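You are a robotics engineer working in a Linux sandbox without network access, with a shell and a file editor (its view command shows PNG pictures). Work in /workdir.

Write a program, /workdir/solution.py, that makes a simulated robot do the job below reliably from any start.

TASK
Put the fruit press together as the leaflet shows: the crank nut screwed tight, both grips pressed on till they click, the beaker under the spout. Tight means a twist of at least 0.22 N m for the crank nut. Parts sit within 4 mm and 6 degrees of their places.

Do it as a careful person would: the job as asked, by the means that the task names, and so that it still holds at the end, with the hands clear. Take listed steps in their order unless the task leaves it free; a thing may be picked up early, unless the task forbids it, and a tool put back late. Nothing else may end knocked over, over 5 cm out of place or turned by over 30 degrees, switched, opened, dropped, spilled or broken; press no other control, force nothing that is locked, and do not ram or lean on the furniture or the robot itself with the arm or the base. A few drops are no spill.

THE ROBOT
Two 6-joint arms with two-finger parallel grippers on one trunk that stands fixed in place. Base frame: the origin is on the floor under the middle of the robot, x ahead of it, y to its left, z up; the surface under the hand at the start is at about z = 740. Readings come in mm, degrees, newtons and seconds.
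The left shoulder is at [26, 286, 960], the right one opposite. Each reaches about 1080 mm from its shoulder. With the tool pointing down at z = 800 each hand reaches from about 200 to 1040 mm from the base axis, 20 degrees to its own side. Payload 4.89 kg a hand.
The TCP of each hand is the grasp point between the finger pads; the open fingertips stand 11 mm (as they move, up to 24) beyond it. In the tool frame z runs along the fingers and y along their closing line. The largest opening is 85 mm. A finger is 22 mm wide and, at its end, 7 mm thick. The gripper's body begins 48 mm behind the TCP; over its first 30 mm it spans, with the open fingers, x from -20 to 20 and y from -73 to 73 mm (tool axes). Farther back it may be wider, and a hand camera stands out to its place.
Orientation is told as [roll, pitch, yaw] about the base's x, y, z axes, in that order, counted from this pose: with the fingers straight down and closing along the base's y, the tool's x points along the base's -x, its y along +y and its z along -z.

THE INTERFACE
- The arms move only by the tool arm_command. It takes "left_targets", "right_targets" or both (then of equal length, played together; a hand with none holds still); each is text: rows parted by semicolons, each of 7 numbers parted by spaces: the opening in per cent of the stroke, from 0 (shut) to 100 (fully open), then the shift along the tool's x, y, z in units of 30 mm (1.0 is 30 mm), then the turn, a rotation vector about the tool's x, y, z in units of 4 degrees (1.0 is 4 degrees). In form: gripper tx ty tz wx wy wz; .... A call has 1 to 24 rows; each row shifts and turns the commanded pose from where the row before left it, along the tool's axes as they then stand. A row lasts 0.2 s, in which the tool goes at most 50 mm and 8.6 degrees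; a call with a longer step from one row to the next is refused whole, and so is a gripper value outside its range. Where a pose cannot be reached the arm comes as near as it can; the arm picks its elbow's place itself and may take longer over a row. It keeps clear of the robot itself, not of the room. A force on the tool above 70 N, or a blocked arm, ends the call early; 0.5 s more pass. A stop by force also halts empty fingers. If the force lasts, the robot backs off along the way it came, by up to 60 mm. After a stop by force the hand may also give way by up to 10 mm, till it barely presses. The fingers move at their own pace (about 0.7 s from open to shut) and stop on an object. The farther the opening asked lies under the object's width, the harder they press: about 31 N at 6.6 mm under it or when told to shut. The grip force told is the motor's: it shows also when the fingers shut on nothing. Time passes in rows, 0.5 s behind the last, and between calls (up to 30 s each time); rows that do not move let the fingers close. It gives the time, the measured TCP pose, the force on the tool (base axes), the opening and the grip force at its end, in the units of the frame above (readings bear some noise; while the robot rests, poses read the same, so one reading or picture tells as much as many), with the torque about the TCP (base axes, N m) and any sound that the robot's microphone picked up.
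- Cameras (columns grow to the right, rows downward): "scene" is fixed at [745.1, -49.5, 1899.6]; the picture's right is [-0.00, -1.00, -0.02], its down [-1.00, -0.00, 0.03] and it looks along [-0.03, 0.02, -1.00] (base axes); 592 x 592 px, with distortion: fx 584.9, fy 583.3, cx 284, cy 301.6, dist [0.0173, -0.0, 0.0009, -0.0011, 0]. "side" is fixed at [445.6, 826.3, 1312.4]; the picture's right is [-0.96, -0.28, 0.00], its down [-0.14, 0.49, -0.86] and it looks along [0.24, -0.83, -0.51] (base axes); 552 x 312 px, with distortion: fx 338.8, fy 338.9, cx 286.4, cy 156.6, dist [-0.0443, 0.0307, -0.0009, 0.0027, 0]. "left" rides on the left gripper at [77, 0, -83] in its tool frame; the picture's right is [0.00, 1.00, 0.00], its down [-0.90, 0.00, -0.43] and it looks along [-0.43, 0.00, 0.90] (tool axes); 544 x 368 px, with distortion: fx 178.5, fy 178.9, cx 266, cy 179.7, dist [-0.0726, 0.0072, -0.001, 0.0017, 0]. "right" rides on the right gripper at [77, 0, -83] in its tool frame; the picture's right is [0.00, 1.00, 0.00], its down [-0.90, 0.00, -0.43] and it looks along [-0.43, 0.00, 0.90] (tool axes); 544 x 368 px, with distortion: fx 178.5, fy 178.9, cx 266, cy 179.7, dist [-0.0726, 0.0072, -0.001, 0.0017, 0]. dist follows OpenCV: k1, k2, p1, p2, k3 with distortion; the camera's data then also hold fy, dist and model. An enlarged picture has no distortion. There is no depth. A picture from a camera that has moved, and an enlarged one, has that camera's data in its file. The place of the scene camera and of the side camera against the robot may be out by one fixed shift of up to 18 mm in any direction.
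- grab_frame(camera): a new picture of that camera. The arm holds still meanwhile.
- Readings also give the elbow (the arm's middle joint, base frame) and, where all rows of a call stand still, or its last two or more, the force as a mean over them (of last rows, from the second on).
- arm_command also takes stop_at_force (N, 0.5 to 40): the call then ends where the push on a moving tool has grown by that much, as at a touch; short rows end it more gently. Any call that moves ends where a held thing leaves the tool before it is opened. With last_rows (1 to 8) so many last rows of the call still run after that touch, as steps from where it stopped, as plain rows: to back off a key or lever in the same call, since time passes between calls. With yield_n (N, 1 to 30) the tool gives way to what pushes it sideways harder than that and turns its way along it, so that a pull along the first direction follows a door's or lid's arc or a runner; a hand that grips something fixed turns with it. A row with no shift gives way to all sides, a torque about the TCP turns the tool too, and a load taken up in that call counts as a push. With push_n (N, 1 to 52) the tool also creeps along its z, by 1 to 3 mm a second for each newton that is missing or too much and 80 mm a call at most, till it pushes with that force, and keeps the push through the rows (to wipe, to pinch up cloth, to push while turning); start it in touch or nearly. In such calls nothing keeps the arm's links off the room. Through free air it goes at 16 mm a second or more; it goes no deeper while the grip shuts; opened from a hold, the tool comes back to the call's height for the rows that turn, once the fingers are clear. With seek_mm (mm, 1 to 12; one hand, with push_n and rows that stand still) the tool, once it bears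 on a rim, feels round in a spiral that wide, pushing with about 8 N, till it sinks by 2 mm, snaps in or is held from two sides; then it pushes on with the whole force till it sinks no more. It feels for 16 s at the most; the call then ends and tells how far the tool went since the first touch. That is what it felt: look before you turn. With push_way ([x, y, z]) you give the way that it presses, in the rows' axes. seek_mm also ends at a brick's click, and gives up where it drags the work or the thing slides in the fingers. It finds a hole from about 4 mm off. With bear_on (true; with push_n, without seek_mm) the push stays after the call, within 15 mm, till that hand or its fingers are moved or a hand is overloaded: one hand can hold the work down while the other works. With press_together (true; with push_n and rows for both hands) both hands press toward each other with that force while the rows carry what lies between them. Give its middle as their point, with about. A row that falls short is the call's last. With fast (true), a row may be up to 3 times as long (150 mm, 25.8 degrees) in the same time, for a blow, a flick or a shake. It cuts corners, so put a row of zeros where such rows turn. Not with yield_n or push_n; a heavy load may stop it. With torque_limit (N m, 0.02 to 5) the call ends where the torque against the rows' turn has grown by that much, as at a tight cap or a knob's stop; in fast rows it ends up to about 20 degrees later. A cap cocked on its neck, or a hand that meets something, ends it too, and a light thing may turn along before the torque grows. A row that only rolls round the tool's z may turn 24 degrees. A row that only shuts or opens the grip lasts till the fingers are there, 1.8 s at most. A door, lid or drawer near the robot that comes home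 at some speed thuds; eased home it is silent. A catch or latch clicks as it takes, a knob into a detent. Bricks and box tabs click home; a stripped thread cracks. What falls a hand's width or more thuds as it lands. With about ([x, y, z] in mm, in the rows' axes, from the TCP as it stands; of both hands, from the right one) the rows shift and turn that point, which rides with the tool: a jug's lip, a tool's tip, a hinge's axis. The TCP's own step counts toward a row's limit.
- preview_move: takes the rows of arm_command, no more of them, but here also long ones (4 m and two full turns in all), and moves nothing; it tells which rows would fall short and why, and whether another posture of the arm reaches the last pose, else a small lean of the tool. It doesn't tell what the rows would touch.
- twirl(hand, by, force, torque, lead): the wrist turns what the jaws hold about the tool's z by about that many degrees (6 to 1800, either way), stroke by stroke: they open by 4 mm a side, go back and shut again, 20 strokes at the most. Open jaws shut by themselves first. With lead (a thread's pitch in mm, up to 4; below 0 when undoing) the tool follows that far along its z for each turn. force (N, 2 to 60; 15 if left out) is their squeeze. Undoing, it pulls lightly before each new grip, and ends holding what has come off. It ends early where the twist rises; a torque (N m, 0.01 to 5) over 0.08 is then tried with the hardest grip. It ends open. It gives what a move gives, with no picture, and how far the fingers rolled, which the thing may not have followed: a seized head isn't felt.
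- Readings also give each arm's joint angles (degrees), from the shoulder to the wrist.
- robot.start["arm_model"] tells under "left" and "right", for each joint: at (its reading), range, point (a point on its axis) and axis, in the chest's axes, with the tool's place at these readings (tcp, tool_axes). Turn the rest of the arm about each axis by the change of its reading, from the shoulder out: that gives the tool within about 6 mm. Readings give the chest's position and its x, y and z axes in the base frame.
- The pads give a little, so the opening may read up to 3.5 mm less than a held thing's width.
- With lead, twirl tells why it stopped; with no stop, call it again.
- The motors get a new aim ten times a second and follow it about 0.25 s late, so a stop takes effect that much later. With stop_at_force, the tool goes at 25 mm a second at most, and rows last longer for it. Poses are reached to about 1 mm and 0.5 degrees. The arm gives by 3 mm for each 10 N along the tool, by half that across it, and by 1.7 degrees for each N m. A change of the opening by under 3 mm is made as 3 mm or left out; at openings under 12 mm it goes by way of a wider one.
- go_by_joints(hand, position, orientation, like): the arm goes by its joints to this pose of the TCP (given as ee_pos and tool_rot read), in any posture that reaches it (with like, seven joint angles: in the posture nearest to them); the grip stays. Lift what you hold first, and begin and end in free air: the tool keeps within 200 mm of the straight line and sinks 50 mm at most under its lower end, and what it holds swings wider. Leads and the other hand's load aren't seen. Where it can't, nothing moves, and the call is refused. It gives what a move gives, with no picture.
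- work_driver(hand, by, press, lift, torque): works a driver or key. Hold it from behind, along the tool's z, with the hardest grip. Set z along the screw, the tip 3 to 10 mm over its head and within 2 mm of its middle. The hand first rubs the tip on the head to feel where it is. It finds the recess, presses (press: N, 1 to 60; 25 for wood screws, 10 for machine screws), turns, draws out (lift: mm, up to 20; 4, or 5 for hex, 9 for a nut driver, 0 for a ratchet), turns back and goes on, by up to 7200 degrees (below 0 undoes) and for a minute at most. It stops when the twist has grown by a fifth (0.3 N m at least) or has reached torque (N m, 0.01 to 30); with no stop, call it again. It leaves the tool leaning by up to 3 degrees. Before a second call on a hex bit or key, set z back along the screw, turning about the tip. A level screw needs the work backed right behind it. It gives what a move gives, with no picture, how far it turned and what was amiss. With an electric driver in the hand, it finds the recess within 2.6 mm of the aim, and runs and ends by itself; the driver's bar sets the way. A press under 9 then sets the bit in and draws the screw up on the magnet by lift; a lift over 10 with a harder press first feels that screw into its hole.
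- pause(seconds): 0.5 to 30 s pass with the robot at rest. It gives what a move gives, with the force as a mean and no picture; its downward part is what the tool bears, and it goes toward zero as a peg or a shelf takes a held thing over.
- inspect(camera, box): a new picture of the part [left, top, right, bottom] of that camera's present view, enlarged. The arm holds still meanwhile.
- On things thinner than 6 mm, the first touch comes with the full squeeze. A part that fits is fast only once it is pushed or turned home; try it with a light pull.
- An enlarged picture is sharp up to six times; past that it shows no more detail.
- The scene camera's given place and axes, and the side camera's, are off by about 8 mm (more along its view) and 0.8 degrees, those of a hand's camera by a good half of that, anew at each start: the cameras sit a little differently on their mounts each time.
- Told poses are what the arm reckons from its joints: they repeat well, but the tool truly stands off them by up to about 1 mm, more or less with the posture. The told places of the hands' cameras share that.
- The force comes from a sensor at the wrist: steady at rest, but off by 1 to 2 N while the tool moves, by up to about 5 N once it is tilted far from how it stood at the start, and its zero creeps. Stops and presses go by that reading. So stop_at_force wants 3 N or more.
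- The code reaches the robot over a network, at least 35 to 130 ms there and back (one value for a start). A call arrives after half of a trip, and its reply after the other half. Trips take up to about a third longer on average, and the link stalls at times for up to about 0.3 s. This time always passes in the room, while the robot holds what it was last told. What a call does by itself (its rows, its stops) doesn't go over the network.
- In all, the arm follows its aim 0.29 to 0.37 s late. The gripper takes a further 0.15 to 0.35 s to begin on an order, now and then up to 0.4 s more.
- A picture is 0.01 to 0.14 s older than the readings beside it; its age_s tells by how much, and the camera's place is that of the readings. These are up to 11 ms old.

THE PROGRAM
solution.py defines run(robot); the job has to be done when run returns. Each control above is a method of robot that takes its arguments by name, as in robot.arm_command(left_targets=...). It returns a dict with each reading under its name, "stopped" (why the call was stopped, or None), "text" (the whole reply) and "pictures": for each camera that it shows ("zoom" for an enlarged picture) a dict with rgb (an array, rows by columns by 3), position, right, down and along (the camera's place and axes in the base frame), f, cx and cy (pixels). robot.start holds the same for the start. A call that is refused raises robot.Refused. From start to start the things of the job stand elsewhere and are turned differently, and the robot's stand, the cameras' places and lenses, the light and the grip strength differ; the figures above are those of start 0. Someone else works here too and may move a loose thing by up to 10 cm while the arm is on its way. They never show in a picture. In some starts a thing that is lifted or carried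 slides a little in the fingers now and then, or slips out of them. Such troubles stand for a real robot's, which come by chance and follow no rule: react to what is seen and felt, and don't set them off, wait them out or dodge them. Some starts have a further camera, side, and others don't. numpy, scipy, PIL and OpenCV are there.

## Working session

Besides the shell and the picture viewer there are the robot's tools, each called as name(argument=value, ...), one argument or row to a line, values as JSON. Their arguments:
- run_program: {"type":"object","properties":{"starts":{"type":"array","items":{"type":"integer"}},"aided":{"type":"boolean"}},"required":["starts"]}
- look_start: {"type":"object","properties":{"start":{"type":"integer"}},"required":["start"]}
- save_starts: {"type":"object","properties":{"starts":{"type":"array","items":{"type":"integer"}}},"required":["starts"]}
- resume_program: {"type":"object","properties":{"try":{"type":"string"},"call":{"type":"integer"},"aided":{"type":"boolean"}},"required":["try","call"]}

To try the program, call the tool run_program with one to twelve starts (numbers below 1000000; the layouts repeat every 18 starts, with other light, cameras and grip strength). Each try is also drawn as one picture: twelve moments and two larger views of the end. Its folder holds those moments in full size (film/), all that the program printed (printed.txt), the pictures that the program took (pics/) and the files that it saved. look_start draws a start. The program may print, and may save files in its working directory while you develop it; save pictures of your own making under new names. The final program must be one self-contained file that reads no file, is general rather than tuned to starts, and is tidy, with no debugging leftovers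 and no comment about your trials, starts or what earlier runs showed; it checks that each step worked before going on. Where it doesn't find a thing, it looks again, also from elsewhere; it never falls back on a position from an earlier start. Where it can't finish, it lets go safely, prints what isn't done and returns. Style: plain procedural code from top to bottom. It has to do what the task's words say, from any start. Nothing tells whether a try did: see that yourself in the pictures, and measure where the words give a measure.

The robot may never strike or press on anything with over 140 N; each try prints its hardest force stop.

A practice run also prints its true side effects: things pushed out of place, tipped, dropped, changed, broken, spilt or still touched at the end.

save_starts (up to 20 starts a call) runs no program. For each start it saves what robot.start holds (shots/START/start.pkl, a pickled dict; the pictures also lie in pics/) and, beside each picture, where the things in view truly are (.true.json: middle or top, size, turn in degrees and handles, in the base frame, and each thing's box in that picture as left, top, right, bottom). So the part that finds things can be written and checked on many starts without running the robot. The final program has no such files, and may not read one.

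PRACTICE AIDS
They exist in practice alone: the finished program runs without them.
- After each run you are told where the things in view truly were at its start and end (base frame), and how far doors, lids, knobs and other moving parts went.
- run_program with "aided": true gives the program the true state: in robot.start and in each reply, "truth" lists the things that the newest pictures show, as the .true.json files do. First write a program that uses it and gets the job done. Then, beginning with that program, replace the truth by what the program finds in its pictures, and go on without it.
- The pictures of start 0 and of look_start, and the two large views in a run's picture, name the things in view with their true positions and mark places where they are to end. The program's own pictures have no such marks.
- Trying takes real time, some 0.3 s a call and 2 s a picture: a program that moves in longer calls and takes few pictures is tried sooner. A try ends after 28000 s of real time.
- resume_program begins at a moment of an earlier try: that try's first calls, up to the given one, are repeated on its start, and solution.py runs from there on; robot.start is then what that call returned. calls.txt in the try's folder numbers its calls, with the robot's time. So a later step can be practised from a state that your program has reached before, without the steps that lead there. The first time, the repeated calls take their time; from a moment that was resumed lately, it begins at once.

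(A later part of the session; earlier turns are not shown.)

View /workdir/tmp/a.png

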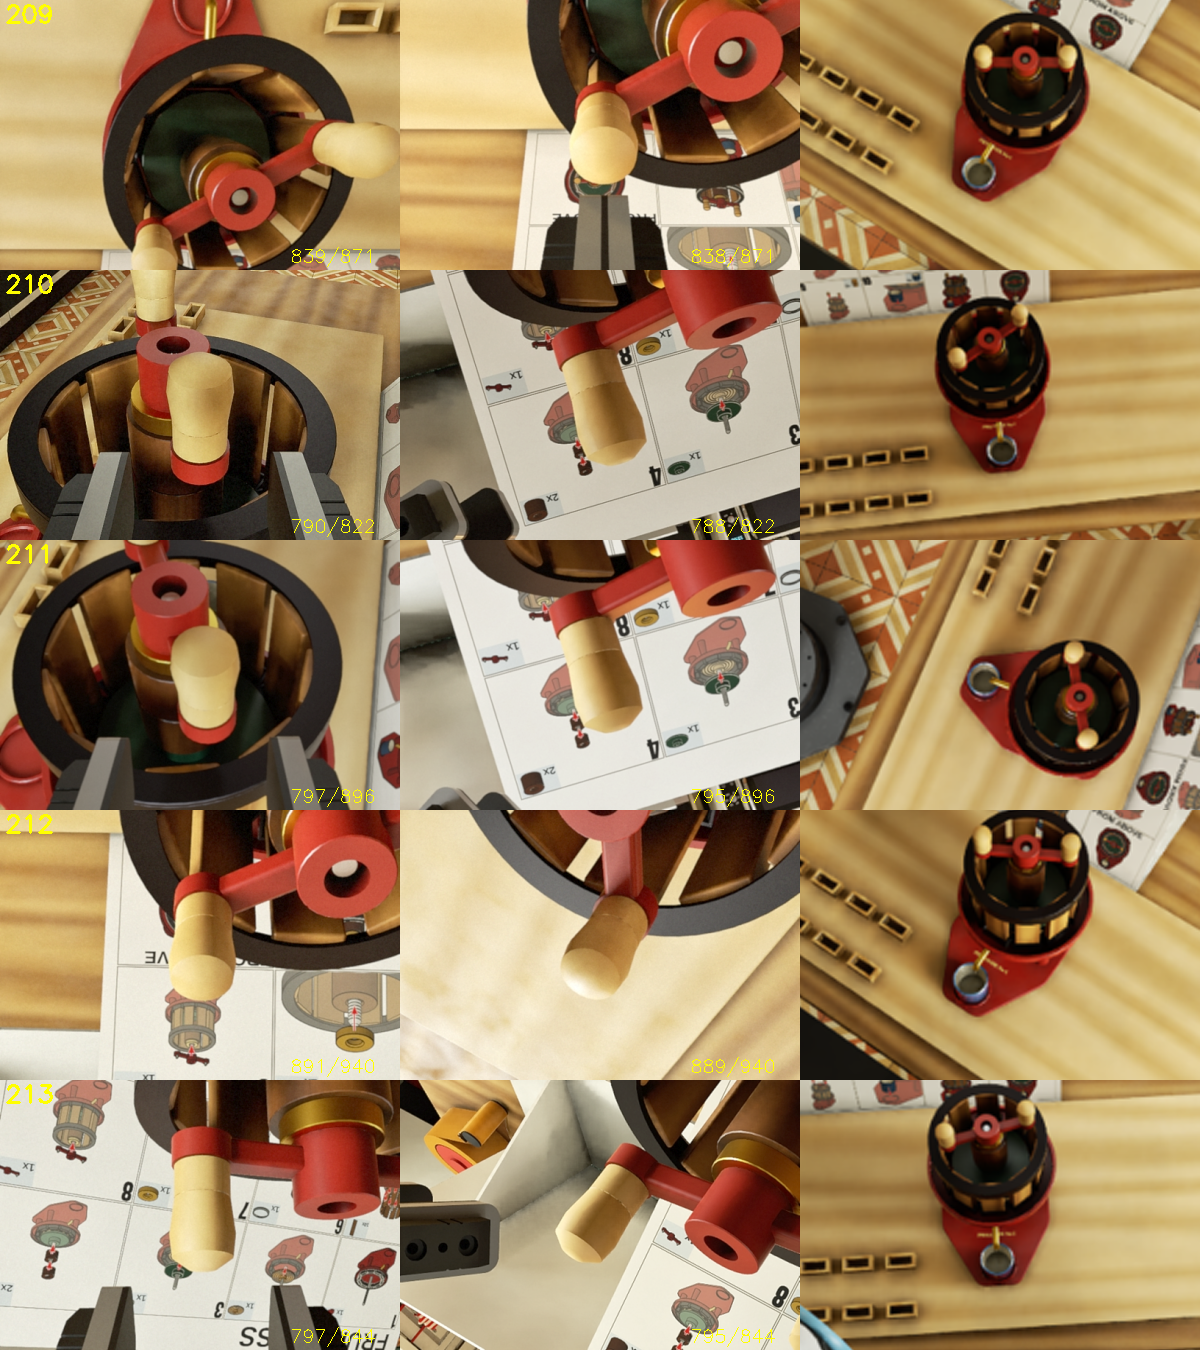

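View /workdir/tmp/b.png

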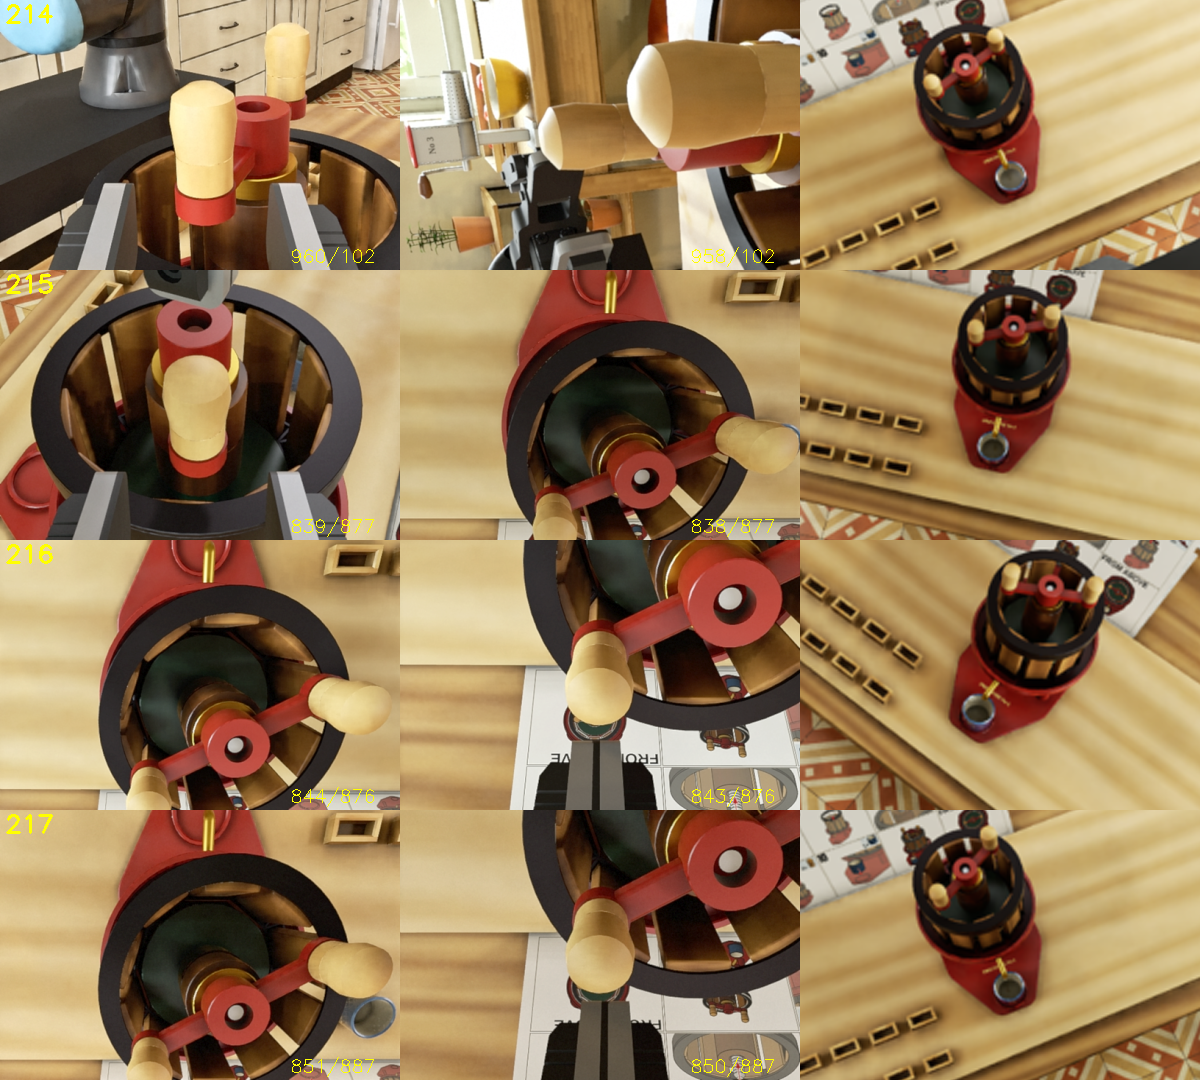

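View /workdir/tmp/c.png

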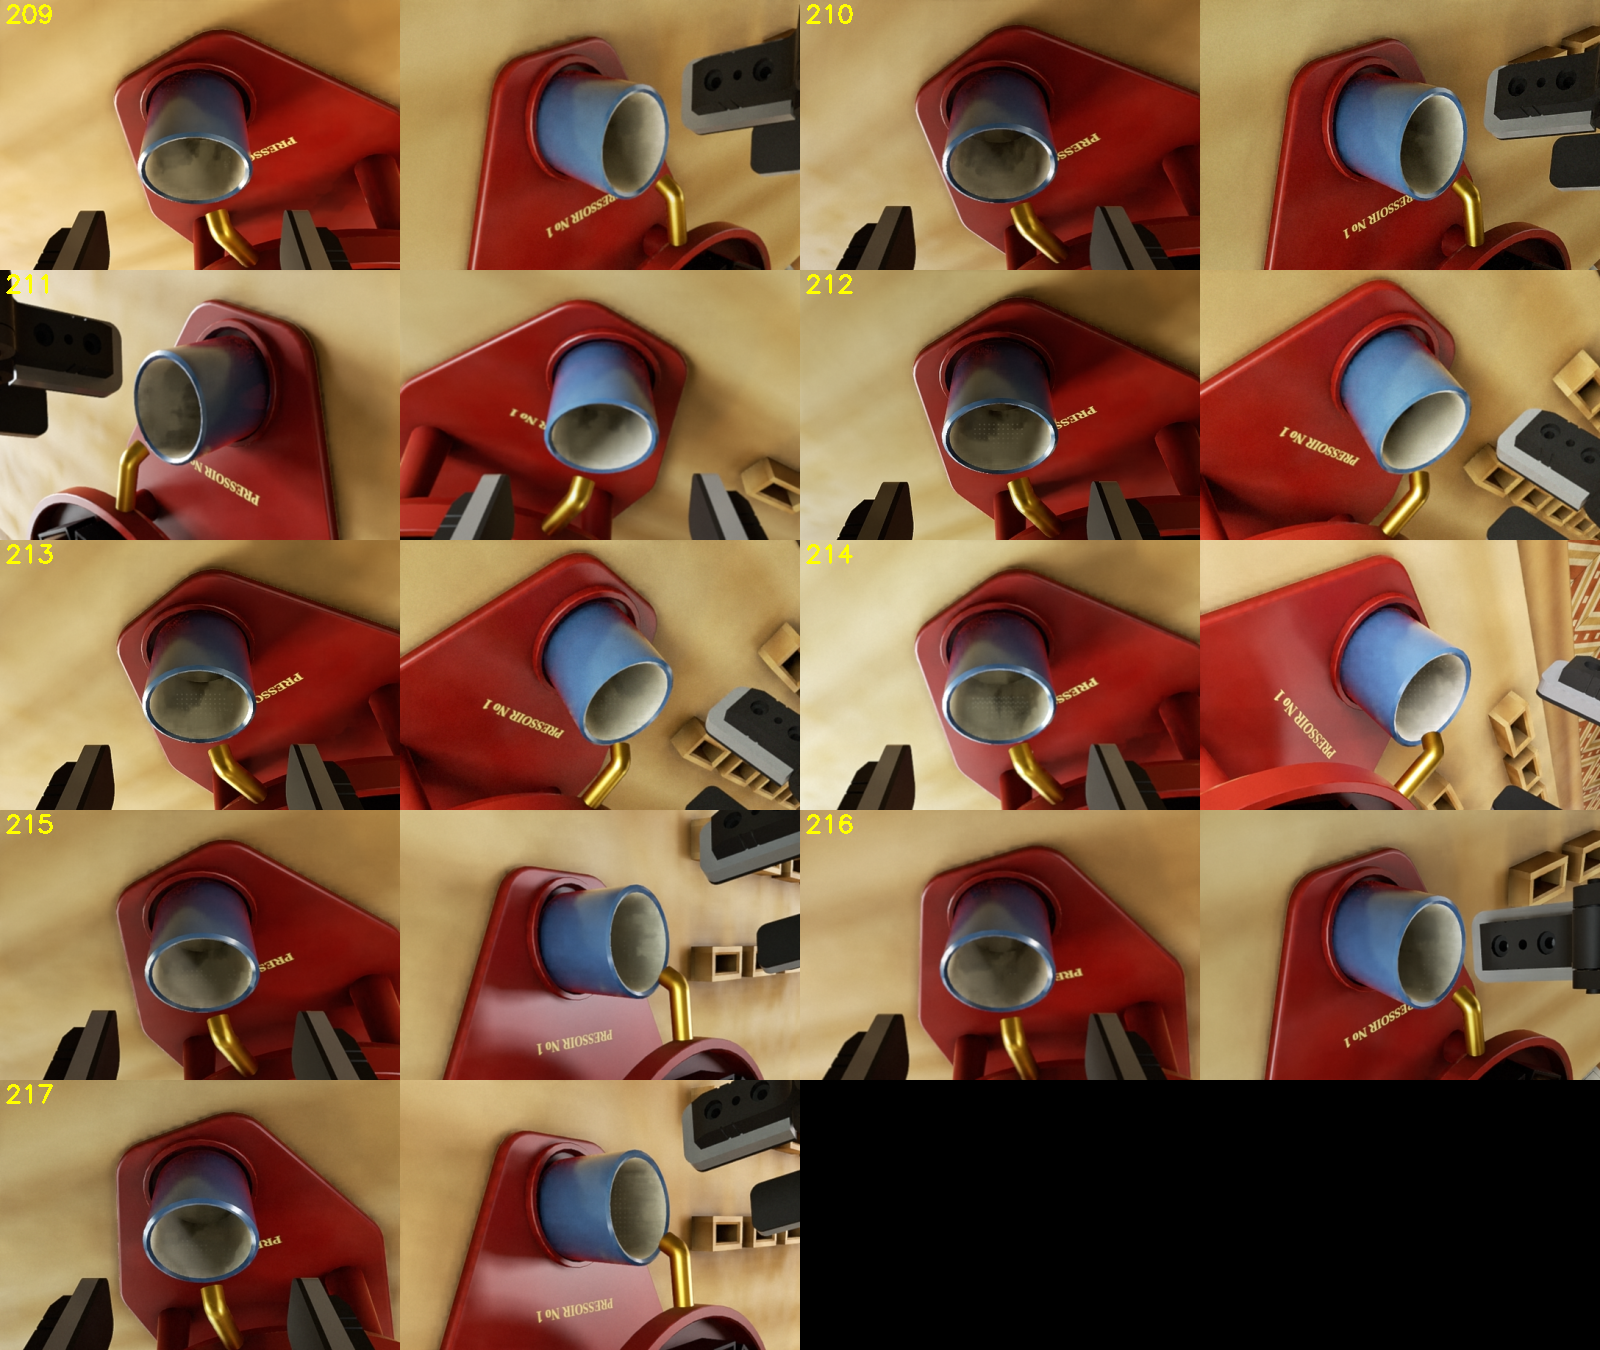

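```bash
cd /workdir; grep -nE '#D|#F|\blog\(|pickle|open\(|glob|truth|RESUME|print\(' solution.py; echo ---; grep -n '#' solution.py | cut -c1-170; echo ---; cat runs/029_start*/calls.txt runs/030_start*/calls.txt | cut -d' ' -f4- | sort | uniq -c; echo --- slips in the logged run of the same logic; grep -c "slipped" runs/028_start*/log.txt; echo; diff <(cat tmp/src_028/*.py) <(cat src/*.py) && echo "same logic as run 028"
```

```text
604:    image = np.log(image + 30)
2168:        print(f"Not done: {', '.join(step.name for step in left)}. Stopped because {state.trouble}.")
---
16:# Lengths are in mm, angles in degrees, poses are 4 x 4 matrices in the base frame.
25:# ---------------------------------------------------------------- geometry
118:# ---------------------------------------------------------------- the robot's body
225:# ---------------------------------------------------------------- moving
400:# ---------------------------------------------------------------- cameras
496:# ---------------------------------------------------------------- true mounting of the cameras
576:# ---------------------------------------------------------------- edges in pictures
650:# ---------------------------------------------------------------- fitting shapes to edges
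651:# A shape's outline is a table with one row for each short piece of edge: point, direction and the normals of its two faces.
652:# The flank of a round body is given by a point on its axis, with its radius and flare in the last two columns.
811:# ---------------------------------------------------------------- the parts, each in its own frame with z along its axis
884:# ---------------------------------------------------------------- searching pictures for shapes
1158:# ---------------------------------------------------------------- choosing grasps
1159:# A grasp is a tool pose in the part's own frame, with the width between the fingers and a cost.
1160:# A direct one may set the part in its place; after any other the part is handed over or put down and grasped anew.
1451:# ---------------------------------------------------------------- keeping track of things
1637:# ---------------------------------------------------------------- picking and placing
1795:    set_jaws(hand, way.grasp.size - 9 if way.grasp.size > 21 else 0)  # if they miss, tilted fingers must not shut on into the ground
1917:        held.setbacks += 2 * (held.kind == "grip")  # a grip that has caught may have swung round between the pads
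1926:# ---------------------------------------------------------------- fastening
1999:# ---------------------------------------------------------------- the job
2060:        glide(hand, shift(0, 0, 3) @ state.aim[hand])  # takes the inner finger off the staves before it opens
---
   8820 arm_command
   6115 inspect
     72 twirl
--- slips in the logged run of the same logic
runs/028_start81/log.txt:0
runs/028_start82/log.txt:1
runs/028_start83/log.txt:0
runs/028_start84/log.txt:0
runs/028_start85/log.txt:0
runs/028_start86/log.txt:4
runs/028_start87/log.txt:0
runs/028_start88/log.txt:0
runs/028_start90/log.txt:1

same logic as run 028
```

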